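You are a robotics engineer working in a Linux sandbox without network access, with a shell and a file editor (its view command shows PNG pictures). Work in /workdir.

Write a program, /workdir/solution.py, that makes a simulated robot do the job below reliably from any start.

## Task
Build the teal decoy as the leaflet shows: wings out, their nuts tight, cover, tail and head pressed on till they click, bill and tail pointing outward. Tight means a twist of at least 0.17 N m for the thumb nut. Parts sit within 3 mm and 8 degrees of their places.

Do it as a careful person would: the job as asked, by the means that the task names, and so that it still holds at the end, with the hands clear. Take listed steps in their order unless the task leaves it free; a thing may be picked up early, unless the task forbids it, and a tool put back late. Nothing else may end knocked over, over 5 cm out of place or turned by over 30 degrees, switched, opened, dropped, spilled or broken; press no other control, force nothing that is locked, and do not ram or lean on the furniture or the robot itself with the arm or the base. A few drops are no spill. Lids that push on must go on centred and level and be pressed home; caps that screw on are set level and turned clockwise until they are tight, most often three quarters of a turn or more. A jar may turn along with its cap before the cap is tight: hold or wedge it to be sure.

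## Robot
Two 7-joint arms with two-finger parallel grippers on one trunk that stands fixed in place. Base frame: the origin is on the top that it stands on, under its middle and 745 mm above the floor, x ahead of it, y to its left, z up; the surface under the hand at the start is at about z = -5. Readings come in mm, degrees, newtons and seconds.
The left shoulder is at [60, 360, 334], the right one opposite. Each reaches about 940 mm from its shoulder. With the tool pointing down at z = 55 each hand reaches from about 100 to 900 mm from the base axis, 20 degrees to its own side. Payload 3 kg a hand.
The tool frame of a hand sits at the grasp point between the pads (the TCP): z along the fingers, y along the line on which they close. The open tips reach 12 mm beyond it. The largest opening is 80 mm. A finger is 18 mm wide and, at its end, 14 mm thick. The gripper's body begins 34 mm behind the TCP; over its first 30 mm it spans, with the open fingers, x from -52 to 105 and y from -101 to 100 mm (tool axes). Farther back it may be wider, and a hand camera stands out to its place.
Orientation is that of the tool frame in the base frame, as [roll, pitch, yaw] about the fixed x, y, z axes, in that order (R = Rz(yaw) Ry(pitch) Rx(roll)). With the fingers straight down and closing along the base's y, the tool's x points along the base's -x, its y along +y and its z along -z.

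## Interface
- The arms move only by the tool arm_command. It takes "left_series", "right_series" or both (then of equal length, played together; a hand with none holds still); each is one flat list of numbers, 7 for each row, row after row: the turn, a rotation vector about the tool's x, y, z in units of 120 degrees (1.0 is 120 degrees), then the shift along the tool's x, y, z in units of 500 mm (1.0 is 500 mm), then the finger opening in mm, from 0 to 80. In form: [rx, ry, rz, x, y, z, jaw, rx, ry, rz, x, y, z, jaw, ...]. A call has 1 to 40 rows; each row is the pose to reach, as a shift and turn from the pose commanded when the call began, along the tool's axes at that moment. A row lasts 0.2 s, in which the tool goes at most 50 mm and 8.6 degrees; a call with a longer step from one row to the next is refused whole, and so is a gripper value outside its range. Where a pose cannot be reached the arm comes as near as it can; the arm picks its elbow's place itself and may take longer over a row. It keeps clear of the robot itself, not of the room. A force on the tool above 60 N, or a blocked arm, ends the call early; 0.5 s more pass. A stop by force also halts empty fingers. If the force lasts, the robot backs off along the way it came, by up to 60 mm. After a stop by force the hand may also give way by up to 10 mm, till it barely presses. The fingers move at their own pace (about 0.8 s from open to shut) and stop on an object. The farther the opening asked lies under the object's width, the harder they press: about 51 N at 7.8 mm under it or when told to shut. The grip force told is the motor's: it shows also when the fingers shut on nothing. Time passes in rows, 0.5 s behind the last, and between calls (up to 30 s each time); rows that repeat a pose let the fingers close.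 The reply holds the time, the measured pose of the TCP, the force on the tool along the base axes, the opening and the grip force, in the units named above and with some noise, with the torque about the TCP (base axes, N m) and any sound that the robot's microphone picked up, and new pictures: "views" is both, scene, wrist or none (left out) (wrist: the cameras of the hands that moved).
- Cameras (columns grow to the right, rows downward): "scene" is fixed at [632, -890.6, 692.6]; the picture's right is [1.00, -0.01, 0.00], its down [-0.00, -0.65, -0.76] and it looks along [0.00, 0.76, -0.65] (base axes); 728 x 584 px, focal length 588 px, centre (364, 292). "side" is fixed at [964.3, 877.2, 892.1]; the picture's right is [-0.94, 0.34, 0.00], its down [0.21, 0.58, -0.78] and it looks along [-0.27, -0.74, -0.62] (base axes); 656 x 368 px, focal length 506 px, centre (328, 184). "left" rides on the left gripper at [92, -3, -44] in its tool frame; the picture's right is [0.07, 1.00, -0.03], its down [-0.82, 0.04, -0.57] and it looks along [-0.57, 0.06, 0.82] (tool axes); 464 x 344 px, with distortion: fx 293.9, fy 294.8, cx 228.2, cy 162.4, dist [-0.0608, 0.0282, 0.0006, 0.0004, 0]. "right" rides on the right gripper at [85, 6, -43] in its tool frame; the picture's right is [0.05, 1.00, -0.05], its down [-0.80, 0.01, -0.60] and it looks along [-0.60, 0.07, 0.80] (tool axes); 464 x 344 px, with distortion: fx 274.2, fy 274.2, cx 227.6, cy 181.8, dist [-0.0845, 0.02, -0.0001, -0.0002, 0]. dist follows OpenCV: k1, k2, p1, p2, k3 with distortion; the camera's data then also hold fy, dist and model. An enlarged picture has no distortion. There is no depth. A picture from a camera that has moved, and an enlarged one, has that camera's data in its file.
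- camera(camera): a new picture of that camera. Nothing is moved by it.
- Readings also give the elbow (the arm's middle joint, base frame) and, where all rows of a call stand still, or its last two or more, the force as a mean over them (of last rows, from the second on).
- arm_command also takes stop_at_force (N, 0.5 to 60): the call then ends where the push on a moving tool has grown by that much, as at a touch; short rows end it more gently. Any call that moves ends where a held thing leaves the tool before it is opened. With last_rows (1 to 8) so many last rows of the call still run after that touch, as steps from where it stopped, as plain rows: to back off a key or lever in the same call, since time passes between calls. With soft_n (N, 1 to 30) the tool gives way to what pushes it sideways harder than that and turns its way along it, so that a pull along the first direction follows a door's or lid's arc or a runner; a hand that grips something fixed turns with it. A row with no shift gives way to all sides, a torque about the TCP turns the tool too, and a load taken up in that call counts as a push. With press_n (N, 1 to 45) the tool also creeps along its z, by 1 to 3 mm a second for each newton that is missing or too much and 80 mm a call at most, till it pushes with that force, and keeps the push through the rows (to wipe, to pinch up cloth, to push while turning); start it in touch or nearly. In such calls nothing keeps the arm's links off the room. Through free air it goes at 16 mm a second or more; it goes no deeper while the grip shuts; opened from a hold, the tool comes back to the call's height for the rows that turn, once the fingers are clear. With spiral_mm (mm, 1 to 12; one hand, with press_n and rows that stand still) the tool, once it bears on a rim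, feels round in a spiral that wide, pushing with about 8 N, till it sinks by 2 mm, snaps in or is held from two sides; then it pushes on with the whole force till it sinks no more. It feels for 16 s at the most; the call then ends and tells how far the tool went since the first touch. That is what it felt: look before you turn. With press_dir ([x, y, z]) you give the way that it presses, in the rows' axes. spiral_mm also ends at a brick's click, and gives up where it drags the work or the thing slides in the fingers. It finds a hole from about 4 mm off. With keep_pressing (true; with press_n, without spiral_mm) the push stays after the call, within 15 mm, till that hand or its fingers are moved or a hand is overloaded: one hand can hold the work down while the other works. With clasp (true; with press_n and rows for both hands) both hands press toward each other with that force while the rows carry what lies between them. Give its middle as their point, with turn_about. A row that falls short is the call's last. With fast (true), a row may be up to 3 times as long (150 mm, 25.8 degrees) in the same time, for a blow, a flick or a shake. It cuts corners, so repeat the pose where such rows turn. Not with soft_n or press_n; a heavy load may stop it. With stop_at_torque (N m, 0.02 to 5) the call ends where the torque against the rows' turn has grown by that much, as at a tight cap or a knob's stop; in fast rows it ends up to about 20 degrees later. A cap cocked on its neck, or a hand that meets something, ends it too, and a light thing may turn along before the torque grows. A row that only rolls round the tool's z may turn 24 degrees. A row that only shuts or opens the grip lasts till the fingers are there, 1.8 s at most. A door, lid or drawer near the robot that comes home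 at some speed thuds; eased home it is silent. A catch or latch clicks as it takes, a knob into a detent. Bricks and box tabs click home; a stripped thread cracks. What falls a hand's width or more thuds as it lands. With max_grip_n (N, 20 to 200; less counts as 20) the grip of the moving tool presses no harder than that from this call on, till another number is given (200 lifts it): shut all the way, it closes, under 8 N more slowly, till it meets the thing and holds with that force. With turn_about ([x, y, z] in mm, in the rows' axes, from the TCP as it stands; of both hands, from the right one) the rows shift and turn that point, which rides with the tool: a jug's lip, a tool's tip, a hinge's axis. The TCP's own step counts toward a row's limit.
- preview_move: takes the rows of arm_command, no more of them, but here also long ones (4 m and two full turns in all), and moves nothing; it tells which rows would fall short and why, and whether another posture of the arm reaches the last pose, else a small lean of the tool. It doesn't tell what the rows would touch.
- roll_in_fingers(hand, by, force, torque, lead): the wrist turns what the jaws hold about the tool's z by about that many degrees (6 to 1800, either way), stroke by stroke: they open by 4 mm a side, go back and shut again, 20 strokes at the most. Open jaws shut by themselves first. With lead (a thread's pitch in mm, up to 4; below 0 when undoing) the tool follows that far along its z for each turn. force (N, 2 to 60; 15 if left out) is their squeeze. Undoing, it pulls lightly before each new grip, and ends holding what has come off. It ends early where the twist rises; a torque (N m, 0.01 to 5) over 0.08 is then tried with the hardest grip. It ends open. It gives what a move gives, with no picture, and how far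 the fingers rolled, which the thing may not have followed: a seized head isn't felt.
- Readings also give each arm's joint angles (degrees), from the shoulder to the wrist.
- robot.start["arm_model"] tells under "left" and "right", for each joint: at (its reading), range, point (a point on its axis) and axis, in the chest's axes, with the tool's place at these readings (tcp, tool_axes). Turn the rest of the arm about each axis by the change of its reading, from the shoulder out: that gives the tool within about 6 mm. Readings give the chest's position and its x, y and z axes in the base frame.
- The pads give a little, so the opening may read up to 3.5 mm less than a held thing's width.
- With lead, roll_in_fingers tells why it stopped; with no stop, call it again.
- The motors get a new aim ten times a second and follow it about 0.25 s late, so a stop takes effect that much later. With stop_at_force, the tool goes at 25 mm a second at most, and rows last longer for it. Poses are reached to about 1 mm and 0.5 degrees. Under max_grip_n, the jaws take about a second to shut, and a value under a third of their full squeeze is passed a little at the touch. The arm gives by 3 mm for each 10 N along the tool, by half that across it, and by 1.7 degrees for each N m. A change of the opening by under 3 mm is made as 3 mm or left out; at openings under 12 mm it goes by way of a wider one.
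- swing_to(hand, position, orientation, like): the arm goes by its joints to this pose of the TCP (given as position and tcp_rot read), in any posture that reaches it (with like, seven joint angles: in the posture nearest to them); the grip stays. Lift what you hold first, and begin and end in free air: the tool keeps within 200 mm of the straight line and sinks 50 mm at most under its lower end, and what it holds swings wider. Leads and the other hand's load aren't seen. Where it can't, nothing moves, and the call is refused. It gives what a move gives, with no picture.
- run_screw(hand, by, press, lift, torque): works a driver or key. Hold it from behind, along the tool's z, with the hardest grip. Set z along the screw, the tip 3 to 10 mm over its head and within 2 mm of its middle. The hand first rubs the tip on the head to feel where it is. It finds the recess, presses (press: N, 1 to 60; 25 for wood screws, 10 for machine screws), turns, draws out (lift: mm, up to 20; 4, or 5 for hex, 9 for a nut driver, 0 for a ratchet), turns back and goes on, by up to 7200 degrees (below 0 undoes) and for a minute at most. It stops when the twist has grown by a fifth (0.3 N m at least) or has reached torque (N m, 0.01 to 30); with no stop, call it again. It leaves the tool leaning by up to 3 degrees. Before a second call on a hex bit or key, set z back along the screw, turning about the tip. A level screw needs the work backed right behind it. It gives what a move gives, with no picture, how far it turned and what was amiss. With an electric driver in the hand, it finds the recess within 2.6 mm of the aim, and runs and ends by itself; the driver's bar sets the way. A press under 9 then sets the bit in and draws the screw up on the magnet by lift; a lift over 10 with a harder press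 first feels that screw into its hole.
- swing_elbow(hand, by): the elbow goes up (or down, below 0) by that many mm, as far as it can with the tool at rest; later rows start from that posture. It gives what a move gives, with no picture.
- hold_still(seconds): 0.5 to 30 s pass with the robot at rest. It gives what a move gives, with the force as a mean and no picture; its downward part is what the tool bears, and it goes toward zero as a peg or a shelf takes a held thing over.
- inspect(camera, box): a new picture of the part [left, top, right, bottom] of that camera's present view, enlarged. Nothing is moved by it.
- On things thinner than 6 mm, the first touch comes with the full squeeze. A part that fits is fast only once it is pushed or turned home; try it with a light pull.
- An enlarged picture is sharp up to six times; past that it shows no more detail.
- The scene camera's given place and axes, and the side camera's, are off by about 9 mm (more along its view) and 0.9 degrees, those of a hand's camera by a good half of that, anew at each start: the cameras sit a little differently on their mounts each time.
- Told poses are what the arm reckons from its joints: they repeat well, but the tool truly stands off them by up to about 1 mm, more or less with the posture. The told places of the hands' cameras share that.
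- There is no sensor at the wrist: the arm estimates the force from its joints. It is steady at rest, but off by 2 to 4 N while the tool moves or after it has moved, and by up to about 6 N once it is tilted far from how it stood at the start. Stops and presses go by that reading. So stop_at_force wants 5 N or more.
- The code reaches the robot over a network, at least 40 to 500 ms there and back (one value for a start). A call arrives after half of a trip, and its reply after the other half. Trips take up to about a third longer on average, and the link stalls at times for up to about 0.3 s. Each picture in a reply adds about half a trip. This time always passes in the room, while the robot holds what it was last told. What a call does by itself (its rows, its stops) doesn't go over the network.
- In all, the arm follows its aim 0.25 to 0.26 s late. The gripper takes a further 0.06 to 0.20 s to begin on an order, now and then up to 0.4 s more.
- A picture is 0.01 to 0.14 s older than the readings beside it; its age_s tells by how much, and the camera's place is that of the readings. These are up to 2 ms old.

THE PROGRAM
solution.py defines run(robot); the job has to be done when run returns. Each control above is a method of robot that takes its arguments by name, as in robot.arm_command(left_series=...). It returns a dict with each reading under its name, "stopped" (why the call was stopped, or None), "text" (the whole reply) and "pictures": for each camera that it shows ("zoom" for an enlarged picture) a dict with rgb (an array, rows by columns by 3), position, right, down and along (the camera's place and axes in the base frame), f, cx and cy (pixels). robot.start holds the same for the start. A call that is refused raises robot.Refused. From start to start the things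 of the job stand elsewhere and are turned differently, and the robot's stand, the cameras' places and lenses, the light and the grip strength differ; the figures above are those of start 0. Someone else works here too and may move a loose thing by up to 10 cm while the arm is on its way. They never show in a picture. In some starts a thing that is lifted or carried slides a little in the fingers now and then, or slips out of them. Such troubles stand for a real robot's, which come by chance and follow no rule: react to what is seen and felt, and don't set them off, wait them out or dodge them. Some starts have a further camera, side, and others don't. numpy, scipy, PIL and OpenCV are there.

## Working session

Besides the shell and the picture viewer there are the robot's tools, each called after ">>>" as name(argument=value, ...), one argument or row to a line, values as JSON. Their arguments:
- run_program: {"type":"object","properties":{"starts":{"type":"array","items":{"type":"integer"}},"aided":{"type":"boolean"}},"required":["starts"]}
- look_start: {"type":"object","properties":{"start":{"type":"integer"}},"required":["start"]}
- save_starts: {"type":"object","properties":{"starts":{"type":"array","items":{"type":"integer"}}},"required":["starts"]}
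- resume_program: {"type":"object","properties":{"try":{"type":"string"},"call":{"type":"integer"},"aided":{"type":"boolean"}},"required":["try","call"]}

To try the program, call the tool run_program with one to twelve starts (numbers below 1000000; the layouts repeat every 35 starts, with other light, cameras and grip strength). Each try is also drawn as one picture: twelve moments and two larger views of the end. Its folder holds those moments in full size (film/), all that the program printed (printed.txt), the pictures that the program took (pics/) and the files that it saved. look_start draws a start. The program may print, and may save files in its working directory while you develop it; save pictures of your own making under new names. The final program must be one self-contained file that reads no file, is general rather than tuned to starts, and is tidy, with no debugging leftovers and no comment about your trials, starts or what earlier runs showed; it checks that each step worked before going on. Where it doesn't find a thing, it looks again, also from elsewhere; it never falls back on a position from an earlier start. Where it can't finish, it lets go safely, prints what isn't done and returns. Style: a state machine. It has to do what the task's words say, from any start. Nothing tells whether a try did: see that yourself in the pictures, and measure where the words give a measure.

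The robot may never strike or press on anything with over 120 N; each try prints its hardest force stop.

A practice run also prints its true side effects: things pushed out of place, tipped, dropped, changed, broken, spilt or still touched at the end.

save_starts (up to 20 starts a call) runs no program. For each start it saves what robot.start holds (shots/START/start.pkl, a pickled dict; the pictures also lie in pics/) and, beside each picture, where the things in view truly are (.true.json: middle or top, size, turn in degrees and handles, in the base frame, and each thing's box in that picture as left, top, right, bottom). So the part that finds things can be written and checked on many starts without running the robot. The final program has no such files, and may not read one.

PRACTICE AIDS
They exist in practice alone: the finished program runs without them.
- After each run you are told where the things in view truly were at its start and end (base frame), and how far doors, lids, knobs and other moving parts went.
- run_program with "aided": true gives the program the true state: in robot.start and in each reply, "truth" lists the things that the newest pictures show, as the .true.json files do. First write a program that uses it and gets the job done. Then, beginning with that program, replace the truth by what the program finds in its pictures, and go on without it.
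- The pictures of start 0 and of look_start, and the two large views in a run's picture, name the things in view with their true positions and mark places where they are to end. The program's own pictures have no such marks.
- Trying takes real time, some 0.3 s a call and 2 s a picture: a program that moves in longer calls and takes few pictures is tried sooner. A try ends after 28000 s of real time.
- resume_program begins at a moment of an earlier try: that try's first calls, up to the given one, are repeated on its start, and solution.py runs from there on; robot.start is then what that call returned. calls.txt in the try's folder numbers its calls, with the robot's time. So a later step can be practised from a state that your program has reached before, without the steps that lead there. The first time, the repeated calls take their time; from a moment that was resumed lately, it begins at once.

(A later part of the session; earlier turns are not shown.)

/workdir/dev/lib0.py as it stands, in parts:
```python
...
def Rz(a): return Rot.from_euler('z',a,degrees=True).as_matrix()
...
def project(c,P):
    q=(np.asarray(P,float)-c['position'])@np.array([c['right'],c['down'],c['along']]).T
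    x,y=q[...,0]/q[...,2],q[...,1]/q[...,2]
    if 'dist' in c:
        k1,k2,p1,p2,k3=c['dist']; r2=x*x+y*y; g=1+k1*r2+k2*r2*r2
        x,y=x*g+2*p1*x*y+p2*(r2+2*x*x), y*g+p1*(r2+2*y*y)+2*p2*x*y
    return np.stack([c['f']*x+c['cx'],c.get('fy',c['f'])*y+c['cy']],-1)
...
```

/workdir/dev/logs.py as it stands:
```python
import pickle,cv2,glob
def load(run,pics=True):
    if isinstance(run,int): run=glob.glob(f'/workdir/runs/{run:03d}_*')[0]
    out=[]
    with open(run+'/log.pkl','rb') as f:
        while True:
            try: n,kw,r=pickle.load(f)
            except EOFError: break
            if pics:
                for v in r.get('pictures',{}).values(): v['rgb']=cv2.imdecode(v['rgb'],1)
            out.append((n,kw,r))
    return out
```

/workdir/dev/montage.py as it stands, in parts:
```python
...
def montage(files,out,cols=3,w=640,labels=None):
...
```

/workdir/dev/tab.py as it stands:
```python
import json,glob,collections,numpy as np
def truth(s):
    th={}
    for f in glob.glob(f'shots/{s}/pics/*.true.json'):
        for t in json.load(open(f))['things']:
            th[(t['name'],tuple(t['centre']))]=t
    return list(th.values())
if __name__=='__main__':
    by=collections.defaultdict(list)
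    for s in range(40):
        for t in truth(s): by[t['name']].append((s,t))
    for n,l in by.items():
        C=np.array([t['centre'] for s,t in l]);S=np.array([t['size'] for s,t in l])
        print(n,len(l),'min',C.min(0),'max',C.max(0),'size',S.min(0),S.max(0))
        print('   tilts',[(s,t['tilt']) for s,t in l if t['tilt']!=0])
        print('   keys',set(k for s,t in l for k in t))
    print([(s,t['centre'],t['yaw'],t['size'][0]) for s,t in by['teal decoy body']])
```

```bash
cd /workdir && cat dev/fit_body.py dev/fit_parts.py dev/t4.py dev/iktest.py dev/lib0.py; cat solution.py | tail -60 | head -45; cat dev/montage.py
```

```text
from dims import *
def oval(a,b,z,n,x=0):
    t=np.arange(48)*2*np.pi/48; c,s=np.cos(t),np.sin(t)
    return np.c_[x+a*np.sign(c)*abs(c)**(2/n),b*np.sign(s)*abs(s)**(2/n),np.full(48,z)]
def body(d):
    n=d.n/10
    P=[Solid([oval(135*k/100,65.5*k/100,z,n,d.hx) for k,z in ((d.k0,-64.5),(d.k1,-52),(100,d.zm),(d.k2,-15),(d.k3,0))],soft_rings=[-1],weight=.1)]
    for x0,x1,w in ((d.b0,d.b1,d.bw),(d.m0,d.m1,d.mw),(d.r0,d.r1,d.rw)): P.append(Mark(rectangle(x0,x1,-w,w),Z,tint='black'))
    for s in (1,-1):
        P.append(rounded_box(2*d.rx,d.rt,0,d.rh,.8,'black',flat_foot=True).moved(shift(0,s*(d.ry-d.rt/2))))
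        P.append(rounded_box(d.rt,2*d.ry,0,d.rh,.8,'black',flat_foot=True).moved(shift(s*(d.rx-d.rt/2))))
        T=shift(d.px,s*d.py)
        P+=[q.moved(T) for q in (rounded_box(d.pbx,d.pby,0,d.pbh,d.pbr,'black',flat_foot=True),rounded_box(d.sq,d.sq,d.pbh,d.sqh,.8,flat_foot=True,weight=.3),lathe([(d.st,d.sqh),(d.st,d.sth-1.2),(d.st-1,d.sth)],weight=.3))]
    P.append(lathe([(d.hr,0),(d.hr,d.hc),(d.hr2,d.hh)],'black').moved(shift(d.hpx)))
    P.append(lathe([(d.tr,0),(d.tr,d.tc),(d.tr2,d.th)],'black').moved(shift(d.tpx)))
    return Shape(P)
d=dict(n=25,hx=-1.0,k0=87,k1=97,zm=-33.6,k2=97.4,k3=88.6,b0=-43,b1=-12.6,bw=14.3,m0=-6.1,m1=21.45,mw=16.6,r0=29.3,r1=43.3,rw=12.8,rx=48.8,ry=21.4,rt=2.4,rh=3.8,px=-8.6,py=43.2,pbx=26.9,pby=23,pbh=7.8,pbr=2,sq=10,sqh=19.5,st=2.8,sth=32.5,hr=8.5,hc=10,hr2=7.1,hh=11.5,hpx=-85.4,tr=5.6,tc=10,tr2=4.3,th=11.5,tpx=85.4)
if __name__=='__main__':
    obs=[];M={}
    for s in (6,12,7):
        S,G=dataset(f'runs/010_start{s}'); b=S['truth'][0]; M[s]={h:np.eye(4) for h in HANDS}
        V=[View(c,M[s][h]) for h in HANDS for c in G[h+'_body']]
        T=shift(*b['centre'][:2],b['foot_top_z'][0]+64.5)@turn(Z,b['yaw'])
        T,sc,k=calibrate(body(types.SimpleNamespace(**d)),T,V)
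        print(s,T[:3,3],heading(T[:3,0]),sc,k,); obs.append(dict(T=T,views=V,scale=k if s!=6 else 1,sigma=spread(2,3,.001,1)))
    d=refine(body,d,list(d),obs,iters=9,calib=True,sig=1,reach0=2)
    for s,o in zip((6,12,7),obs): print(o['T'][:3,3],heading(o['T'][:3,0]),o['scale'],[twist_between(np.eye(4),m)*[1,1,1,57,57,57] for m in M[s].values()])
    pickle.dump({s:(M[s],o['scale']) for s,o in zip((6,12,7),obs)},open('tmp/cal.pkl','wb'))
    o=obs[0]; sh=body(types.SimpleNamespace(**d)); montage([draw(o['views'][i],[(sh,o['T'])]) for i in (4,5,14,15)],'tmp/m1.png',2,900)
from t2 import *
NS=lambda d:types.SimpleNamespace(**d)
def views(s,name): return [View(c,cal[s][0][name.split('_')[0]]) for c in D[s][1][name]]
TINT=[None]
def box(d):
    P=[rounded_box(d.dx,d.dy,0,d.h,d.r,TINT[0])]
    lab=Mark([[x*(d.dx/2-d.li),d.dy/2+d.lo,d.h-z] for x,z in ((-1,d.l0),(1,d.l0),(1,d.l1),(-1,d.l1))],Y,tint='label')
    ln=Mark([[d.dx/2+d.ko,x*(d.dy/2-d.ki),d.h-z] for x,z in ((-1,d.k0),(1,d.k0),(1,d.k1),(-1,d.k1))],X,tint='ink')
    return Shape(P+[m.moved(turn(Z,a)) for m in (lab,ln) for a in (0,180)])
def nut(d): return Shape([lathe([(d.r,d.z),(d.r,d.h)]),lathe([(d.c,0),(d.c,d.z)]),Mark(circle(d.hole,d.h),Z,tint='ink'),Mark(circle(d.cs,0),-Z)])
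def cover(d):
    a=np.radians(np.arange(4)[:,None]*90+np.linspace(0,90,5)).ravel()
    ring=lambda i,r,z:np.c_[np.repeat([[1,1],[-1,1],[-1,-1],[1,-1]],5,0)*[d.dx/2-i-r,d.dy/2-i-r]+r*np.c_[np.cos(a),np.sin(a)],np.full(20,z)]
    return Shape([Solid([ring(0,d.r,0),ring(d.i1,d.r,d.h-7),ring(d.i2,d.r,d.h-3),ring(d.i3,d.r,d.h-1),ring(d.i4,d.r,d.h)])])
def wing(d,m=-1):
    o=np.array([[getattr(d,f'c{i}'),m*getattr(d,f's{i}')] for i in range(9)])[::-m]
    P=[rounded_box(d.hx,d.hy,0,d.hh,d.hr),Mark(rectangle(-d.ho,d.ho,-d.ho,d.ho,d.hh),Z,tint='ink'),Solid([np.c_[o,np.full(9,z)] for z in (d.z1-1.5,d.z1)]),
       Mark(rectangle(d.g1,d.g2,m*d.ga,m*d.gb,d.z1),Z,tint='green'),Mark([[d.g1,m*d.ga,d.z1],[d.g0,m*d.ga,d.z1],[d.g0,m*d.gb,d.z1],[d.g1,m*d.gb,d.z1]],Z,closed=False)]
    return Shape(P)
def tail(d):
    o=np.array([[d.x0,-d.y0],[d.x1,-d.y1],[d.x2,-d.y2],[d.x3,0],[d.x2,d.y2],[d.x1,d.y1],[d.x0,d.y0]]); z=d.za+(d.zb-d.za)*o[:,0]/60
    return Shape([lathe([(d.r,0),(d.r,d.hc),(d.r2,d.h)]),Solid([np.c_[o,z-1.5],np.c_[o,z]])])
def head(d):
    P=[lathe([(d.r0,0),(d.r1,6)],seamless=[1]),Mark(circle(d.so),-Z,tint='ink'),lathe([(d.r1,6),(d.r2,d.z2)],seamless=[0,1]),lathe([(d.r2,d.z2),(d.r3,34)]),ellipsoid([d.a,d.b,d.c]).moved(shift(d.sx,0,d.sz)),
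       ellipsoid([d.bc,d.bb,d.ba],'ink').moved(shift(d.bx,0,d.bz)@turn(Y,90-d.bt))]
    for s in (1,-1):
        P.append(ellipsoid([d.er]*3,'ink').moved(shift(d.ex,s*d.ey,d.ez)))
        P.append(ellipsoid([d.gc,d.gb,d.ga],'green').moved(shift(d.gx,s*d.gy,d.gz)@turn(Z,-s*d.gr)@turn(Y,90+d.gp)))
    return Shape(P)
def go(build,d,names,free=None,rot=lambda t:np.eye(4),show=None):
    obs=[]; sh=build(NS(d))
    for s,name in names:
        t=D[s][0]['truth'][int(name.split('_')[-1])]; V=views(s,name); k=cal[s][1]; ss=sh.scaled(k)
        rs=rot(t); rs=rs if isinstance(rs,list) else [rs]
        flat=t['tilt'] in (0,90,180)
        T,sc,_=max([fit(ss,shift(*t['centre'])@turn(Z,t['yaw'])@r@frame(-ss.middle),V,spread(1,1,.1 if flat else 5,1.5),reach=4) for r in rs],key=lambda r:r[1])
        print(' ',s,'%.2f'%sc,carry(T,ss.middle)-t['centre'],'%.1f'%lean(T[:3,2]),end=';')
        obs.append(dict(T=T,views=V,scale=k,sigma=spread(2,2,.05 if flat else 2,2)))
    print(); d=refine(build,d,free or list(d),obs,iters=9,sig=1,reach0=2.2)
    sh=build(NS(d))
    for i,j in show or []: o=obs[i]; PICS.append(draw(o['views'][j],[(sh.scaled(o['scale']),o['T'])]))
    return d,obs
PICS=[]
if __name__=='__main__':
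    S3=(6,12,7); R={}
    for n,d in (('left_pack_1',dict(dx=30,dy=28,h=56,r=1.5)),('left_motor_2',dict(dx=27,dy=32.6,h=44.3,r=1.5)),('left_receiver_3',dict(dx=13.6,dy=25,h=34.8,r=1.5))):
        TINT[0]={'p':'red','m':None,'r':'blue'}[n[5]]; d.update(li=2,lo=.1,l0=13,l1=23.7,ko=.1,ki=2,k0=7.5,k1=8.5); R[n]=go(box,d,[(s,n) for s in S3],free=[k for k in d if k!='r'])
    R['cover']=go(cover,dict(dx=104,dy=50,h=23,r=6,i1=.1,i2=1.2,i3=3,i4=6),[(s,'left_cover_6') for s in S3],show=[(0,1),(2,1)])
    R['nut']=go(nut,dict(r=11.8,z=5,h=14,c=7.3,hole=3.1,cs=3.9),[(s,f'right_nut_{i}') for s in S3 for i in (7,8)],rot=lambda t:[turn(X,t['tilt'])] if t['tilt']!=90 else [turn(Z,a)@turn(X,90) for a in range(0,360,5)],show=[(3,0)])
    o=[(12,-16),(47,-25.8),(77,-26),(129,-9.5),(155.5,11.8),(123,30.5),(84,39.3),(34,38),(12,18)]
    d=dict(hx=26,hy=23,hh=13.5,hr=1.5,ho=5.2,z1=8,g0=4.3,g1=10.7,g2=34.2,ga=26.5,gb=81.5)
    for i,(s,c) in enumerate(o): d[f's{i}']=s; d[f'c{i}']=c
    R['wing']=go(wing,d,[(s,'right_wing_5') for s in S3],show=[(0,0)])
    R['tail']=go(tail,dict(r=15.2,hc=16,r2=13.7,h=17.5,x0=8,y0=10.3,x1=38.5,y1=20.6,x2=54,y2=11.5,x3=62,za=10,zb=29),[(s,'left_tail_9') for s in S3],show=[(0,1),(1,0)])
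    R['head']=go(head,dict(so=9.5,r0=20,r1=17.5,r2=16.2,z2=14,r3=16.2,a=26,b=18,c=19.3,sx=-3.3,sz=42.5,ga=14,gb=4,gc=5.5,gx=5,gy=14,gz=46.5,gr=12,gp=5,ba=22,bb=8.5,bc=4.2,bx=-39,bz=33.7,bt=13,er=2.6,ex=-11,ey=15.5,ez=47.5),[(s,'left_head_10') for s in S3],rot=lambda t:[turn(X,t['tilt']),turn(X,-t['tilt'])],show=[(0,0),(1,1),(2,2)])
    montage(PICS,'tmp/m1.png',3,500)
from fit_parts import *
def cover(d): return Shape([rounded_box(d.dx,d.dy,0,d.h,d.r,flat_foot=True)])
go(cover,dict(dx=103.7,dy=49.9,h=23,r=7.7),[(s,'left_cover_6') for s in (6,12,7)],show=[(0,1),(2,1),(1,0)])
d=dict(dx=26.85,dy=32.63,h=44.3,r=1.5,li=1.9,lo=.22,l0=12.05,l1=22.7,ko=.1,ki=1,k0=7.65,k1=8.85)
for s in (6,12,7): go(box,d,[(s,'left_motor_2')],free=[k for k in d if k!='r'])
montage(PICS,'tmp/m1.png',3,450)
from lib0 import *
from logs import load
np.set_printoptions(precision=1,suppress=True,linewidth=200)
L=load(9,False)
def fk(m,q):
    R=np.eye(3);t=np.zeros(3);A=[];P=[]
    for a,p,d in zip(np.array(m['axis']),np.array(m['point']),np.radians(q-np.array(m['at']))):
        A.append(R@a);P.append(R@p+t)
        r=Rot.from_rotvec(a*d).as_matrix(); t=t+R@(p-r@p); R=R@r
    p=R@m['tcp']+t; A=np.array(A);P=np.array(P)
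    return p+[0,0,334],R@np.array(m['tool_axes']).T,np.vstack([np.cross(A,p-P).T/1000,A.T])
for i in range(1,len(L)):
    h='left' if 'left_series' in L[i][1] else 'right'; m=L[0][2]['arm_model'][h]
    q=np.array(L[i-1][2][h+'_joint angles']); q1=np.array(L[i][2][h+'_joint angles'])
    p0,R0,_=fk(m,q); p1,R1,_=fk(m,q1); pm,Rm=pose(L[i][2],h)
    rv=Rot.from_matrix(R0.T@R1).as_rotvec()
    for f in np.linspace(0,1,20)[1:]:
        for k in range(3):
            p,R,J=fk(m,q); e=np.r_[(p0+f*(p1-p0)-p)/1000,Rot.from_matrix(R0@Rot.from_rotvec(rv*f).as_matrix()@R.T).as_rotvec()]
            q=q+np.degrees(np.linalg.pinv(J)@e)
    if i%2: print(h,len(L[i][1][h+'_series'])//7,'%.1f'%(L[i][2]['time_s']-L[i-1][2]['time_s']),q1,q-q1,pm-p1,L[i][2][h+'_ft_force'])
import numpy as np, pickle
from scipy.spatial.transform import Rotation as Rot
def pose(r,h):
    return np.array(r[h+'_position'],float), Rot.from_euler('xyz',r[h+'_tcp_rot'],degrees=True).as_matrix()
def Rz(a): return Rot.from_euler('z',a,degrees=True).as_matrix()
def Ry(a): return Rot.from_euler('y',a,degrees=True).as_matrix()
def Rx(a): return Rot.from_euler('x',a,degrees=True).as_matrix()
DOWN=np.diag([-1.,1,-1])
class B:
    def __init__(s,robot):
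        s.robot=robot; s.r=robot.start; s.jaw={'left':80,'right':80}; s.n=0
    def move(s,h,p=None,R=None,jaw=None,step=45,**kw):
        p0,R0=pose(s.r,h)
        p=p0 if p is None else np.array(p,float); R=R0 if R is None else R
        if jaw is not None: s.jaw[h]=jaw
        d=R0.T@(p-p0); rv=Rot.from_matrix(R0.T@R).as_rotvec(degrees=True)
        n=int(max(1,np.ceil(np.linalg.norm(d)/step),np.ceil(np.linalg.norm(rv)/8)))
        rows=[]
        for i in range(1,n+1): rows+=list(rv*i/n/120)+list(d*i/n/500)+[s.jaw[h]]
        s.r=s.robot.arm_command(**{h+'_series':[float(v) for v in rows]},**kw)
        if s.r['stopped']: print('STOP',s.r['stopped'])
        return s.r
    def save(s,name,r):
        pickle.dump(r,open(name+'.pkl','wb'))
def cam_in_tool(r,h):
    p,R=pose(r,h); c=r['pictures'][h]
    return R.T@(c['position']-p), R.T@np.array([c['right'],c['down'],c['along']]).T
def project(c,P):
    q=(np.asarray(P,float)-c['position'])@np.array([c['right'],c['down'],c['along']]).T
    x,y=q[...,0]/q[...,2],q[...,1]/q[...,2]
    if 'dist' in c:
        k1,k2,p1,p2,k3=c['dist']; r2=x*x+y*y; g=1+k1*r2+k2*r2*r2
        x,y=x*g+2*p1*x*y+p2*(r2+2*x*x), y*g+p1*(r2+2*y*y)+2*p2*x*y
    return np.stack([c['f']*x+c['cx'],c.get('fy',c['f'])*y+c['cy']],-1)
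class B2(B):
    def __init__(s,robot):
        super().__init__(robot); s.ct={h:cam_in_tool(robot.start,h) for h in ('left','right')}; s.c0=robot.start['pictures']; s.k=0
    def aim(s,h,P,dist,yaw,tilt=0):
        # camera looks at P from dist; tilt 0 = straight down
        t,Rc=s.ct[h]
        Rw=Rz(yaw)@Ry(-tilt)@np.array([[0,1,0],[1,0,0],[0,0,-1.]]).T
        R=Rw@Rc.T; p=np.array(P)-Rw[:,2]*dist-R@t
        return s.move(h,p,R)
    def zoom(s,h,P,half,name):
        t,Rc=s.ct[h]; p,R=pose(s.r,h); W=R@Rc
        c=dict(s.c0[h]); c.update(position=p+R@t,right=W[:,0],down=W[:,1],along=W[:,2])
        u=project(c,P); w=half*c['f']/np.linalg.norm(np.array(P)-c['position'])
        r=s.robot.inspect(camera=h,box=[int(max(0,u[0]-w)),int(max(0,u[1]-w*.75)),int(min(463,u[0]+w)),int(min(343,u[1]+w*.75))])
        s.k+=1; s.save(f'z{s.k:02d}_{name}',r); return r
    x,y=q[...,0]/q[...,2],q[...,1]/q[...,2]
    if 'dist' in c:
        k1,k2,p1,p2,k3=c['dist']; r2=x*x+y*y; g=1+k1*r2+k2*r2*r2
        x,y=x*g+2*p1*x*y+p2*(r2+2*x*x), y*g+p1*(r2+2*y*y)+2*p2*x*y
    return np.stack([c['f']*x+c['cx'],c.get('fy',c['f'])*y+c['cy']],-1)
class B2(B):
    def __init__(s,robot):
        super().__init__(robot); s.ct={h:cam_in_tool(robot.start,h) for h in ('left','right')}; s.c0=robot.start['pictures']; s.k=0
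    def aim(s,h,P,dist,yaw,tilt=0):
        # camera looks at P from dist; tilt 0 = straight down
        t,Rc=s.ct[h]
        Rw=Rz(yaw)@Ry(-tilt)@np.array([[0,1,0],[1,0,0],[0,0,-1.]]).T
        R=Rw@Rc.T; p=np.array(P)-Rw[:,2]*dist-R@t
        return s.move(h,p,R)
    def zoom(s,h,P,half,name):
        t,Rc=s.ct[h]; p,R=pose(s.r,h); W=R@Rc
        c=dict(s.c0[h]); c.update(position=p+R@t,right=W[:,0],down=W[:,1],along=W[:,2])
        u=project(c,P); w=half*c['f']/np.linalg.norm(np.array(P)-c['position'])
        r=s.robot.inspect(camera=h,box=[int(max(0,u[0]-w)),int(max(0,u[1]-w*.75)),int(min(463,u[0]+w)),int(min(343,u[1]+w*.75))])
        s.k+=1; s.save(f'z{s.k:02d}_{name}',r); return r
def run(robot):
    b=B2(robot); b.save=lambda name,r: print('PIC',robot.n,name)
    T=robot.start['truth']
    body=[t for t in T if 'body' in t['name']][0]
    for h,sg in (('left',1),('right',-1)):
        b.move('left',[450,560,450],DOWN); b.move('right',[450,-560,450],DOWN)
        c=np.array(body['centre']); c[2]=body['foot_top_z'][1]-25
        for yaw,tilt,d in [(0,0,200),(70,35,220),(-20,58,250),(-100,35,200),(-170,35,220),(-70,10,280)]:
            b.aim(h,c,d,yaw*sg,tilt); b.zoom(h,c,150,h+'_body'); b.zoom(h,c,75,h+'_body')
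        views=[(45,35,200),(-60,58,240),(-165,35,200),(-30,0,200)]
        for i,t in enumerate(T):
            n=t['name']; c=np.array(t['centre'])
            if 'board' in n or 'body' in n or 'shirt' in n or 'leaf' in n or c[1]*sg<0: continue
            half=max(t['size'])*0.72+10
            for yaw,tilt,d in views:
                b.aim(h,c,d,yaw*sg,tilt); b.zoom(h,c,half,f'{h}_{n.split()[-1]}_{i}')


# ---- development wrapper ----
import pickle as _pickle, time as _time
class _Log:
    def __init__(s, robot):
        s._r = robot; s.start = robot.start; s.Refused = robot.Refused
        s._f = open('log.pkl', 'wb'); s.n = 0; s._put('start', {}, robot.start)
    def _put(s, name, kw, r):
import sys,cv2,numpy as np
def montage(files,out,cols=3,w=640,labels=None):
    ims=[]
    for i,f in enumerate(files):
        im=cv2.imread(f) if isinstance(f,str) else f
        im=cv2.resize(im,(w,int(im.shape[0]*w/im.shape[1])),interpolation=cv2.INTER_AREA if w<im.shape[1] else cv2.INTER_CUBIC)
        lab=labels[i] if labels else (f[-40:] if isinstance(f,str) else str(i))
        cv2.putText(im,lab,(4,14),0,0.45,(0,255,255),1)
        ims.append(im)
    h=max(i.shape[0] for i in ims)
    rows=(len(ims)+cols-1)//cols
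    M=np.zeros((rows*h,cols*w,3),np.uint8)
    for i,im in enumerate(ims):
        M[(i//cols)*h:(i//cols)*h+im.shape[0],(i%cols)*w:(i%cols+1)*w]=im
    cv2.imwrite(out,M)
if __name__=='__main__':
    montage(sys.argv[4:],sys.argv[1],int(sys.argv[2]),int(sys.argv[3]))
```

View /workdir/start0/pics/000_scene.png

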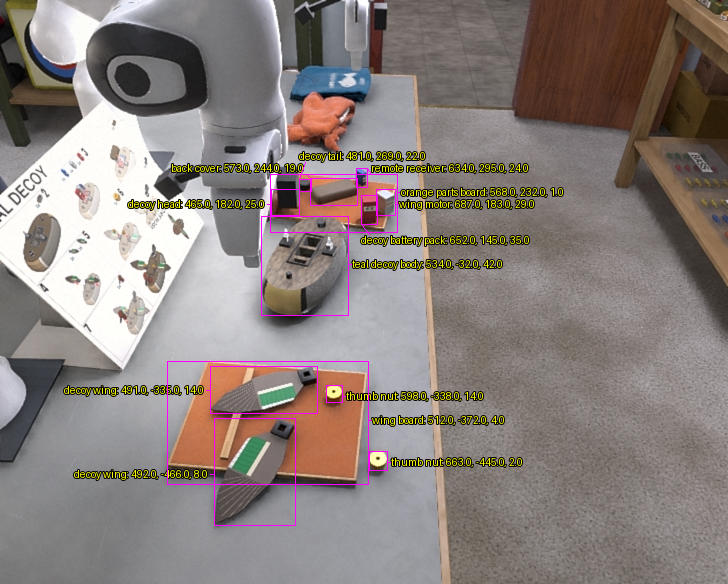

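```bash
cd /workdir && python3 dev/tab.py | cut -c1-420 | grep -v keys | head -50; python3 - <<'E'
import pickle,glob
S=pickle.load(open('/workdir/shots/3/start.pkl','rb'))
print(S.keys()); print(S['arm_model']['left']); print({k:v for k,v in S['pictures']['left'].items() if k!='rgb'})
for s in range(0,40,3):
    S=pickle.load(open(f'/workdir/shots/{s}/start.pkl','rb')); print(s,S['left_position'],S['left_tcp_rot'],S['right_position'],S['right_tcp_rot'],S['chest position'],S['chest axes'][0])
E
```

```text
teal decoy body 40 min [446. -83.  38.] max [687. 115.  49.] size [259. 126.  92.] [280. 136. 100.]
   tilts []
decoy battery pack 40 min [556. 135.   5.] max [812. 495.  40.] size [29. 27. 54.] [31. 29. 58.]
   tilts [(2, 90), (3, 90), (26, 90), (27, 90), (37, 90), (38, 90)]
wing motor 40 min [547. 169.   5.] max [773. 492.  35.] size [26. 31. 42.] [28. 34. 46.]
   tilts [(8, 90), (22, 90), (23, 90)]
remote receiver 40 min [549. 198.  -1.] max [752. 480.  29.] size [13. 24. 33.] [14. 26. 36.]
   tilts [(4, 90), (14, 90), (39, 90)]
decoy wing 80 min [ 392. -466.   -3.] max [715. -62.  19.] size [ 63. 162.  13.] [ 68. 175.  14.]
   tilts [(0, 7), (1, 3), (2, 16), (3, 3), (4, 22), (6, 4), (7, 3), (8, 3), (9, 3), (9, 16), (10, 7), (10, 3), (12, 5), (13, 3), (13, 7), (14, 1), (14, 2), (15, 1), (15, 1), (16, 18), (17, 3), (18, 3), (18, 3), (19, 10), (20, 1), (21, 1), (24, 8), (24, 1), (25, 1), (26, 7), (26, 5), (27, 7), (27, 9), (28, 10), (29, 4), (31, 4), (32, 3), (33, 5), (35, 7), (36, 3), (37, 16), (38, 3), (39, 22)]
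back cover 40 min [478. 112.   3.] max [642. 392.  24.] size [100.  48.  22.] [108.  52.  24.]
   tilts [(7, 10)]
thumb nut 80 min [ 529. -459.   -2.] max [754. -91.  19.] size [23. 23. 14.] [25. 25. 15.]
   tilts [(7, 180), (12, 90), (13, 180), (18, 180), (25, 180), (32, 180)]
decoy tail 40 min [381. 269.  18.] max [552. 465.  27.] size [75. 41. 29.] [81. 44. 31.]
   tilts []
decoy head 40 min [418. 115.   9.] max [608. 371.  44.] size [82. 39. 60.] [88. 42. 65.]
   tilts [(0, 93), (1, 94), (2, 94), (3, 122), (5, 94), (6, 94), (7, 94), (8, 94), (9, 93), (10, 94), (11, 94), (13, 94), (14, 94), (15, 94), (16, 88), (17, 92), (18, 94), (19, 87), (20, 108), (21, 94), (22, 94), (23, 77), (25, 83), (26, 93), (27, 94), (28, 76), (29, 94), (30, 112), (31, 94), (32, 94), (34, 94), (35, 93), (36, 94), (37, 94), (38, 96)]
wing board 40 min [ 488. -372.   -2.] max [ 616. -173.    9.] size [185. 250.  17.] [214. 291.  19.]
   tilts []
orange parts board 39 min [509. 232.  -4.] max [620. 414.   6.] size [185. 251.  11.] [216. 292.  13.]
   tilts []
dict_keys(['stopped', 'text', 'time_s', 'left_position', 'left_tcp_rot', 'left_ft_force', 'left_wrist_torque', 'left_width', 'left_finger_force', 'left_joint angles', 'left_elbow', 'right_position', 'right_tcp_rot', 'right_ft_force', 'right_wrist_torque', 'right_width', 'right_finger_force', 'right_joint angles', 'right_elbow', 'chest position', 'chest axes', 'pictures', 'arm_model'])
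{'at': [0.65, -26.4, 2.88, 141.42, 1.4, 64.87, 2.61], 'range': [[-164.0, 164.0], [-99.0, 99.0], [-164.0, 164.0], [6.0, 174.0], [-164.0, 164.0], [-33.0, 179.0], [-209.0, 119.0]], 'point': [[60.0, 360.0, 0.0], [60.0, 360.0, 0.0], [-80.5, 361.6, 283.1], [-6.7, 356.6, 319.7], [375.6, 337.0, 231.9], [375.6, 337.0, 231.9], [463.6, 332.9, 125.1]], 'axis': [[0.0, 0.0, -1.0], [0.0114, 0.9999, 0.0], [0.4446, -0.0051, -0.8957], [0.0564, 0.9982, 0.0223], [-0.9051, 0.0417, 0.4232], [0.0461, 0.9989, 0.0002], [-0.0015, -0.0001, 1.0]], 'slides': [False, False, False, False, False, False, False], 'tcp': [463.8, 332.9, 25.1], 'tool_axes': [[-1.0, 0.0005, -0.0015], [0.0005, 1.0, 0.0001], [0.0015, 0.0001, -1.0]]}
{'position': array([372.3, 333.8, 404.4]), 'right': array([0.0421, 0.9984, 0.0386]), 'down': array([ 0.8677, -0.0556,  0.4941]), 'along': array([ 0.4954,  0.0127, -0.8686]), 'f': 291.1, 'cx': 220.8, 'cy': 178.4, 'fy': 291.0, 'dist': array([-0.0988,  0.028 , -0.0015,  0.0009,  0.    ]), 'model': 'radial', 'age_s': 0.047}
0 [622.4, 187.4, 342.9] [-180.0, 0.0, -180.0] [509.6, -324.3, 301.9] [-180.0, 0.0, 179.9] [0.0, 0.0, 334.1] [1.0, -0.0004, 0.0]
3 [463.8, 332.9, 359.1] [-180.0, 0.1, -180.0] [507.2, -161.8, 261.5] [180.0, 0.0, -180.0] [0.0, -0.1, 334.0] [1.0, -0.0002, 0.0]
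6 [524.9, 351.2, 371.1] [-180.0, -0.1, 179.9] [536.5, -185.6, 322.3] [180.0, 0.0, 180.0] [-0.2, -0.1, 334.1] [1.0, -0.0001, 0.0]
9 [466.1, 295.1, 298.4] [180.0, 0.0, -180.0] [642.8, -200.6, 299.2] [180.0, 0.0, -179.9] [0.0, -0.0, 334.0] [1.0, 0.0001, 0.0]
12 [555.5, 385.5, 334.1] [180.0, 0.0, 180.0] [670.4, -105.2, 341.8] [180.0, 0.0, 179.9] [0.1, 0.1, 334.1] [1.0, 0.0, 0.0]
15 [327.5, 683.5, 276.8] [-180.0, 0.0, -180.0] [553.8, -156.5, 261.5] [-180.0, 0.0, 180.0] [0.0, -0.0, 333.8] [1.0, 0.0005, 0.0]
18 [580.0, 360.5, 321.0] [180.0, 0.1, -180.0] [595.6, -142.5, 353.6] [-179.8, 0.0, -180.0] [0.0, -0.0, 334.0] [1.0, -0.0004, 0.0]
21 [444.1, 340.1, 325.5] [-180.0, 0.0, -179.7] [628.9, -129.8, 323.8] [180.0, 0.0, -180.0] [-0.1, 0.0, 334.1] [1.0, 0.0, 0.0]
24 [573.4, 293.5, 369.0] [-179.9, 0.0, -180.0] [525.9, -189.2, 319.8] [-180.0, 0.0, -180.0] [0.1, 0.1, 333.8] [1.0, -0.0002, 0.0]
27 [560.2, 209.8, 317.5] [180.0, 0.0, 180.0] [484.9, -203.4, 354.6] [-179.9, 0.1, -179.9] [-0.0, -0.1, 334.0] [1.0, -0.0001, 0.0]
30 [525.9, 232.6, 310.3] [180.0, 0.1, 180.0] [528.2, -268.1, 287.3] [-180.0, 0.0, -180.0] [-0.1, -0.2, 334.1] [1.0, 0.0001, 0.0]
33 [534.3, 348.5, 290.3] [180.0, -0.1, 179.9] [608.2, -119.2, 290.2] [-180.0, 0.1, 180.0] [-0.1, 0.1, 333.8] [1.0, -0.0004, 0.0]
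36 [517.9, 265.0, 268.2] [180.0, 0.0, -180.0] [546.4, -147.4, 292.5] [180.0, 0.0, -180.0] [-0.0, 0.1, 334.1] [1.0, 0.0, 0.0]
39 [488.9, 238.9, 274.3] [-180.0, 0.0, -180.0] [596.1, -230.6, 287.8] [-179.9, 0.0, -179.9] [0.2, -0.1, 333.9] [1.0, 0.0, 0.0]Traceback (most recent call last):
  File "/workdir/dev/tab.py", line 13, in <module>
    C=np.array([t['centre'] for s,t in l]);S=np.array([t['size'] for s,t in l])
                                                       ~^^^^^^^^
KeyError: 'size'
```

```bash
cd /workdir && python3 - <<'E'
import sys; sys.path.insert(0,'dev')
from logs import load
L=load('runs/010_start7',False)
for t in L[0][2]['truth']: print(t)
print(L[3][2]['text'][:900])
print([ (t['name']) for t in L[4][2].get('truth',[])], L[4][0])
print([ (t['name']) for t in L[3][2].get('truth',[])], L[3][0])
E
```

```text
{'name': 'teal decoy body', 'centre': [602.0, -20.0, 44.0], 'size': [269.0, 131.0, 96.0], 'yaw': 19.0, 'tilt': 0, 'foot_top_z': [-5.0, 92.0]}
{'name': 'decoy battery pack', 'centre': [629.0, 192.0, 35.0], 'size': [30.0, 28.0, 56.0], 'yaw': 80.0, 'tilt': 0, 'foot_top_z': [7.0, 63.0]}
{'name': 'wing motor', 'centre': [675.0, 326.0, 29.0], 'size': [27.0, 33.0, 44.0], 'yaw': 118.0, 'tilt': 0, 'foot_top_z': [7.0, 52.0]}
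{'name': 'remote receiver', 'centre': [581.0, 355.0, 25.0], 'size': [13.0, 25.0, 35.0], 'yaw': 165.0, 'tilt': 0, 'foot_top_z': [7.0, 42.0]}
{'name': 'decoy wing', 'centre': [546.0, -305.0, 15.0], 'size': [65.0, 168.0, 13.0], 'yaw': -80.0, 'tilt': 0, 'foot_top_z': [9.0, 22.0]}
{'name': 'decoy wing', 'centre': [573.0, -199.0, 14.0], 'size': [65.0, 168.0, 13.0], 'yaw': 70.0, 'tilt': 3, 'foot_top_z': [2.0, 26.0]}
{'name': 'back cover', 'centre': [514.0, 144.0, 14.0], 'size': [104.0, 50.0, 23.0], 'yaw': 11.0, 'tilt': 10, 'foot_top_z': [-5.0, 33.0]}
{'name': 'thumb nut', 'centre': [754.0, -247.0, 3.0], 'size': [24.0, 24.0, 14.0], 'yaw': 166.0, 'tilt': 180, 'foot_top_z': [-5.0, 10.0]}
{'name': 'thumb nut', 'centre': [666.0, -297.0, 15.0], 'size': [24.0, 24.0, 14.0], 'yaw': -1.0, 'tilt': 0, 'foot_top_z': [8.0, 23.0]}
{'name': 'decoy tail', 'centre': [456.0, 312.0, 22.0], 'size': [78.0, 42.0, 30.0], 'yaw': 58.0, 'tilt': 0, 'foot_top_z': [7.0, 37.0]}
{'name': 'decoy head', 'centre': [467.0, 236.0, 25.0], 'size': [85.0, 40.0, 62.0], 'yaw': -17.0, 'tilt': 94, 'foot_top_z': [3.0, 48.0]}
{'name': 'orange parts board', 'centre': [548.0, 269.0, 1.0], 'size': [208.0, 262.0, 12.0], 'yaw': 80.0, 'tilt': 0, 'foot_top_z': [-5.0, 7.0]}
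{'name': 'wing board', 'centre': [583.0, -268.0, 5.0], 'size': [214.0, 258.0, 19.0], 'yaw': 83.0, 'tilt': 0, 'foot_top_z': [-5.0, 15.0]}
time_s: 10.5
left_position: [645.5, -28.5, 180.6]
left_tcp_rot: [-176.5, -33.0, 178.8]
left_ft_force: [0.4, 0.5, 1.8]
left_wrist_torque: [0.04, -0.07, 0.09]
left_width: 80.0
left_finger_force: 0.0
left_joint angles: [24.2, 67.5, 10.9, 33.2, 9.1, 106.9, 31.2]
left_elbow: [348.0, 212.9, 380.1]
right_position: [450.1, -559.0, 450.4]
right_tcp_rot: [180.0, 0.0, -179.9]
right_ft_force: [0.0, -2.5, -0.3]
right_wrist_torque: [0.25, -0.02, 0.03]
right_width: 80.0
right_finger_force: 0.1
right_joint angles: [-9.1, -23.1, -15.0, 124.3, -6.0, 78.1, -21.8]
right_elbow: [6.9, -372.9, 656.0]
left joints allow a turn about the tool's z of: [0.0, 0.0]
chest position: [-0.0, -0.1, 333.9]
chest axes: [[1.0, -0.0001, 0.0], [0.0001, 1.0, 0.0], [0.0, 0.0, 1.0]]
['teal decoy body', 'decoy battery pack', 'wing motor', 'remote receiver', 'decoy wing', 'decoy wing', 'back cover', 'thumb nut', 'thumb nut', 'decoy tail', 'decoy head', 'wing board', 'orange parts board'] inspect
['teal decoy body', 'decoy battery pack', 'wing motor', 'remote receiver', 'decoy wing', 'decoy wing', 'back cover', 'thumb nut', 'thumb nut', 'decoy tail', 'decoy head', 'wing board', 'orange parts board'] arm_command
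```

```bash
cd /workdir && python3 - <<'E'
import sys; sys.path.insert(0,'dev')
from lib0 import *
from montage import montage
from tab import truth
import cv2,collections
c=collections.Counter()
for s in range(40):
    for t in truth(s): c[t['name']]+=1
print(c)
for s in range(0,40,4): print(s,[(t['name'],t['centre']) for t in truth(s) if 'size' not in t or not any(k in t['name'] for k in ('decoy','board','nut','cover','motor','receiver'))])
ims=[]
for s in (0,1,2,3,5,8,11,15,19,22,27,31):
    S=pickle.load(open(f'shots/{s}/start.pkl','rb')); c=S['pictures']['scene']; im=c['rgb'][...,::-1].copy()
    P=np.array([[280,-190,-5],[250,240,-5],[60,240,260],[90,-190,260]])
    cv2.polylines(im,[project(c,P).astype(np.int32)],True,(0,0,255),2); ims.append(im)
montage(ims,'tmp/m1.png',4,400)
E
```

```text
Counter({'decoy wing': 80, 'thumb nut': 80, 'teal decoy body': 40, 'decoy battery pack': 40, 'wing motor': 40, 'remote receiver': 40, 'back cover': 40, 'decoy tail': 40, 'decoy head': 40, 'wing board': 40, 'orange parts board': 39, 'decoy leaflet': 19, 'orange t-shirt': 5})
0 []
4 []
8 []
12 []
16 []
20 []
24 []
28 []
32 [('orange t-shirt', [599.0, 698.0, 21.0])]
36 []
```

View /workdir/tmp/m1.png

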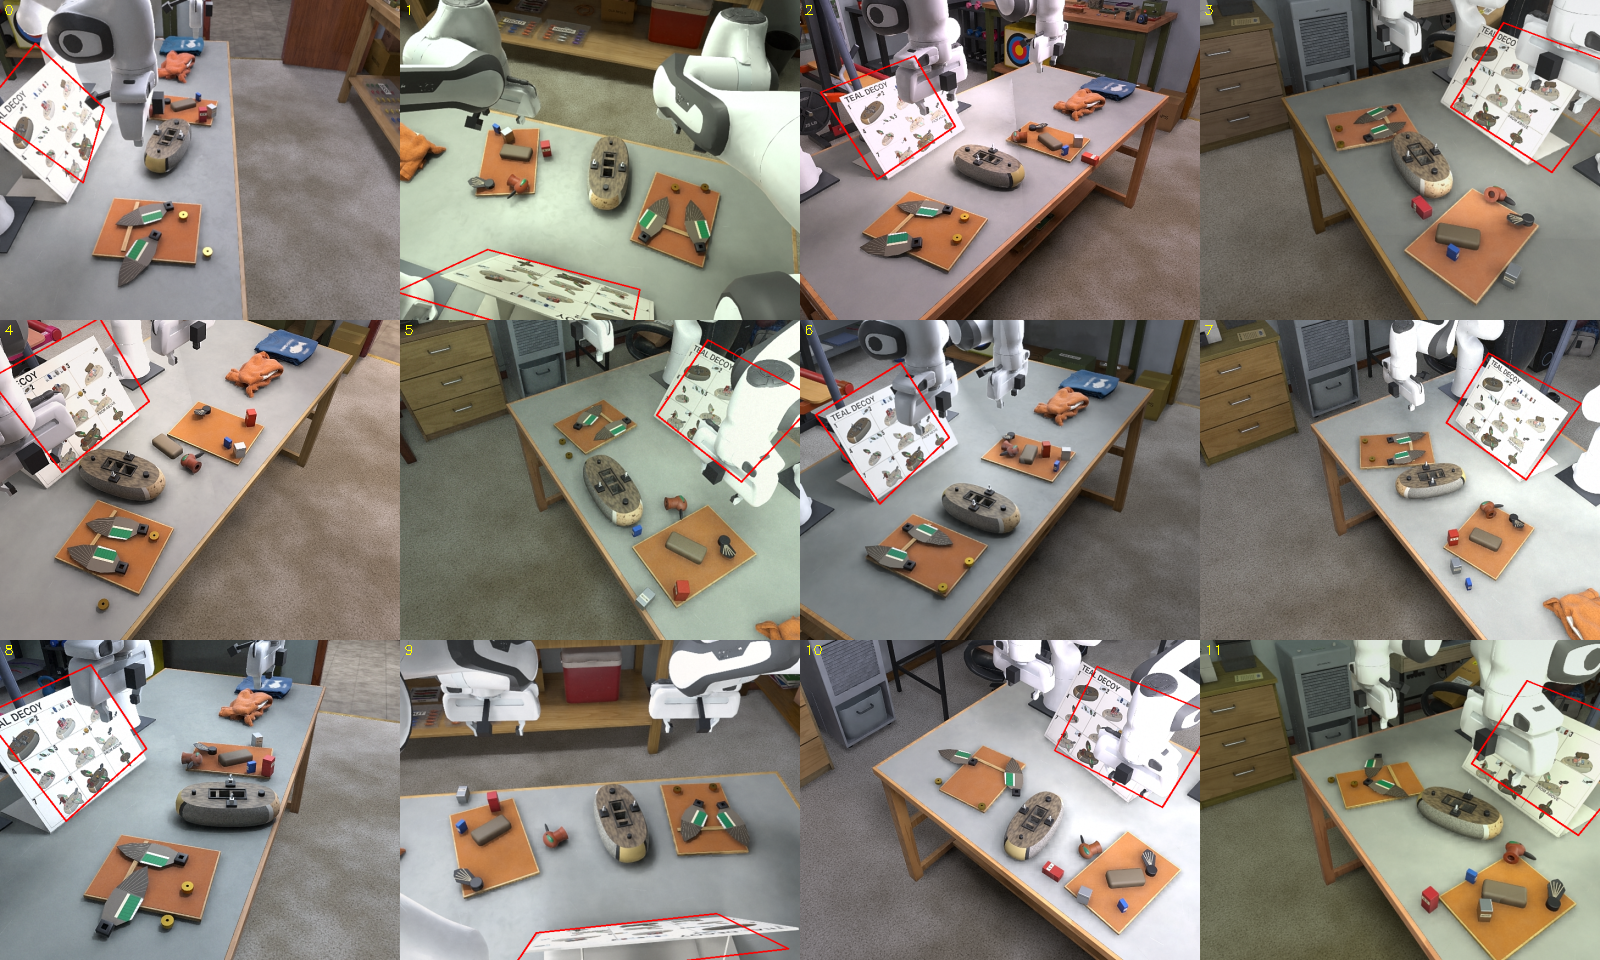

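```bash
cd /workdir && python3 - <<'E'
import sys; sys.path.insert(0,'dev')
from tab import truth
for s in range(40):
    T=truth(s); l=[t for t in T if 'leaflet' in t['name']]; b=[t for t in T if 'body' in t['name']][0]
    if l: print(s,{k:v for k,v in l[0].items() if k in('centre','size','yaw','foot_top_z')},b['centre'],b['yaw'])
for s in range(40):
    for t in truth(s):
        if 'shirt' in t['name']: print(s,{k:v for k,v in t.items() if k!='box'})
E
```

```text
3 {'centre': [173.0, -27.0, 124.0], 'size': [420.0, 193.0, 265.0], 'yaw': 91.0, 'foot_top_z': [-8.0, 257.0]} [552.0, 47.0, 38.0] -98.0
10 {'centre': [201.0, -17.0, 127.0], 'size': [420.0, 193.0, 265.0], 'yaw': 105.0, 'foot_top_z': [-5.0, 260.0]} [634.0, 115.0, 42.0] -125.0
11 {'centre': [169.0, 48.0, 128.0], 'size': [420.0, 193.0, 265.0], 'yaw': 84.0, 'foot_top_z': [-5.0, 260.0]} [570.0, -62.0, 42.0] 177.0
13 {'centre': [187.0, -84.0, 126.0], 'size': [420.0, 193.0, 265.0], 'yaw': 93.0, 'foot_top_z': [-7.0, 258.0]} [490.0, -19.0, 41.0] 77.0
15 {'centre': [175.0, 11.0, 131.0], 'size': [420.0, 193.0, 265.0], 'yaw': 85.0, 'foot_top_z': [-2.0, 263.0]} [574.0, 42.0, 44.0] 159.0
17 {'centre': [205.0, -11.0, 131.0], 'size': [420.0, 193.0, 265.0], 'yaw': 97.0, 'foot_top_z': [-2.0, 263.0]} [603.0, 7.0, 48.0] -1.0
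19 {'centre': [194.0, -38.0, 127.0], 'size': [420.0, 193.0, 265.0], 'yaw': 88.0, 'foot_top_z': [-5.0, 260.0]} [653.0, 22.0, 44.0] -155.0
20 {'centre': [194.0, -8.0, 123.0], 'size': [420.0, 193.0, 265.0], 'yaw': 91.0, 'foot_top_z': [-10.0, 255.0]} [627.0, 53.0, 39.0] 95.0
23 {'centre': [196.0, 13.0, 125.0], 'size': [420.0, 193.0, 265.0], 'yaw': 93.0, 'foot_top_z': [-8.0, 258.0]} [569.0, 6.0, 39.0] 168.0
24 {'centre': [211.0, -25.0, 130.0], 'size': [420.0, 193.0, 265.0], 'yaw': 85.0, 'foot_top_z': [-3.0, 263.0]} [602.0, -12.0, 44.0] 172.0
27 {'centre': [199.0, -55.0, 124.0], 'size': [420.0, 193.0, 265.0], 'yaw': 81.0, 'foot_top_z': [-9.0, 256.0]} [627.0, -7.0, 39.0] 13.0
28 {'centre': [198.0, -57.0, 129.0], 'size': [420.0, 193.0, 265.0], 'yaw': 95.0, 'foot_top_z': [-3.0, 262.0]} [513.0, -6.0, 43.0] -19.0
29 {'centre': [206.0, 58.0, 124.0], 'size': [420.0, 193.0, 265.0], 'yaw': 91.0, 'foot_top_z': [-9.0, 256.0]} [488.0, -17.0, 38.0] -173.0
30 {'centre': [208.0, -19.0, 132.0], 'size': [420.0, 193.0, 265.0], 'yaw': 77.0, 'foot_top_z': [0.0, 265.0]} [687.0, -40.0, 46.0] -87.0
32 {'centre': [210.0, 22.0, 126.0], 'size': [420.0, 193.0, 265.0], 'yaw': 77.0, 'foot_top_z': [-7.0, 259.0]} [641.0, 19.0, 41.0] -32.0
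35 {'centre': [183.0, -64.0, 128.0], 'size': [420.0, 193.0, 265.0], 'yaw': 84.0, 'foot_top_z': [-5.0, 260.0]} [534.0, -32.0, 42.0] -106.0
36 {'centre': [166.0, -35.0, 131.0], 'size': [420.0, 193.0, 265.0], 'yaw': 90.0, 'foot_top_z': [-2.0, 263.0]} [598.0, -22.0, 46.0] 11.0
37 {'centre': [188.0, 41.0, 126.0], 'size': [420.0, 193.0, 265.0], 'yaw': 91.0, 'foot_top_z': [-7.0, 258.0]} [547.0, 53.0, 41.0] 1.0
38 {'centre': [173.0, -27.0, 124.0], 'size': [420.0, 193.0, 265.0], 'yaw': 91.0, 'foot_top_z': [-8.0, 257.0]} [552.0, 47.0, 38.0] -98.0
2 {'name': 'orange t-shirt', 'centre': [604.0, 709.0, 20.0], 'corners': [[640.0, 578.0, -5.0], [698.0, 771.0, 25.0], [583.0, 848.0, 16.0], [501.0, 637.0, 2.0]], 'top_z': 62.0, 'own_corners': [[640.0, 578.0, -5.0], [629.0, 806.0, -6.0], [512.0, 710.0, -3.0], [555.0, 635.0, -6.0]], 'lies_open': 0.18, 'neck': [529.0, 739.0, 6.0]}
15 {'name': 'orange t-shirt', 'centre': [541.0, 733.0, 25.0], 'corners': [[586.0, 605.0, 0.0], [629.0, 802.0, 30.0], [508.0, 870.0, 21.0], [443.0, 654.0, 7.0]], 'top_z': 67.0, 'own_corners': [[586.0, 605.0, 0.0], [557.0, 831.0, -1.0], [448.0, 728.0, 2.0], [497.0, 656.0, -1.0]], 'lies_open': 0.18, 'neck': [463.0, 758.0, 11.0]}
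26 {'name': 'orange t-shirt', 'centre': [498.0, 760.0, 23.0], 'corners': [[552.0, 636.0, -3.0], [581.0, 836.0, 27.0], [455.0, 895.0, 18.0], [406.0, 674.0, 4.0]], 'top_z': 64.0, 'own_corners': [[552.0, 636.0, -3.0], [507.0, 859.0, -4.0], [406.0, 748.0, -1.0], [460.0, 680.0, -4.0]], 'lies_open': 0.18, 'neck': [418.0, 779.0, 8.0]}
32 {'name': 'orange t-shirt', 'centre': [599.0, 698.0, 21.0], 'corners': [[635.0, 568.0, -5.0], [692.0, 761.0, 25.0], [576.0, 838.0, 16.0], [496.0, 626.0, 2.0]], 'top_z': 63.0, 'own_corners': [[635.0, 568.0, -5.0], [622.0, 795.0, -5.0], [506.0, 699.0, -3.0], [550.0, 624.0, -6.0]], 'lies_open': 0.18, 'neck': [523.0, 729.0, 6.0]}
33 {'name': 'orange t-shirt', 'centre': [483.0, 686.0, 20.0], 'corners': [[540.0, 564.0, -6.0], [564.0, 764.0, 25.0], [437.0, 820.0, 16.0], [393.0, 598.0, 2.0]], 'top_z': 62.0, 'own_corners': [[540.0, 564.0, -6.0], [490.0, 786.0, -6.0], [391.0, 672.0, -3.0], [447.0, 605.0, -6.0]], 'lies_open': 0.18, 'neck': [403.0, 703.0, 6.0]}
```

```bash
cd /workdir && python3 - <<'E'
import sys; sys.path.insert(0,'dev')
from lib0 import *
from montage import montage
from tab import truth
import cv2
R=[]
for s in range(35):
    T=truth(s); b=[t for t in T if 'body' in t['name']][0]
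    P=np.array([[4,200,-16+32],[4,-200,16],[86,0,0],[-86,0,0]])@Rz(b['yaw']).T*b['size'][0]/270+b['centre']
    R.append((round(P[:2,0].min()),round(P[2:,0].min()),s,b['centre'],b['yaw']))
R.sort(); print(*R[:8],sep='\n'); print(sorted(r[1:3] for r in R)[:6])
ims=[]
for r in R[:4]:
    s=r[2]; S=pickle.load(open(f'shots/{s}/start.pkl','rb')); c=S['pictures']['scene']; im=c['rgb'][...,::-1].copy()
    b=[t for t in truth(s) if 'body' in t['name']][0]
    P=np.array([[4,200,-48],[4,200,32],[4,-200,32],[4,-200,-48]])@Rz(b['yaw']).T*b['size'][0]/270+b['centre']
    cv2.polylines(im,[project(c,P).astype(np.int32)],False,(0,0,255),1); ims.append(im)
montage(ims,'tmp/m1.png',2,600)
E
```

```text
(282, 473, 18, [476.0, 86.0, 39.0], 92.0)
(297, 471, 13, [490.0, -19.0, 41.0], 77.0)
(300, 469, 14, [493.0, 81.0, 41.0], -106.0)
(314, 449, 31, [487.0, -5.0, 44.0], -63.0)
(332, 513, 26, [525.0, 86.0, 42.0], 98.0)
(346, 509, 0, [534.0, -32.0, 42.0], -107.0)
(360, 540, 3, [552.0, 47.0, 38.0], -98.0)
(365, 439, 4, [501.0, 40.0, 45.0], -44.0)
[(359, 9), (382, 5), (405, 29), (435, 28), (439, 4), (441, 25)]
```

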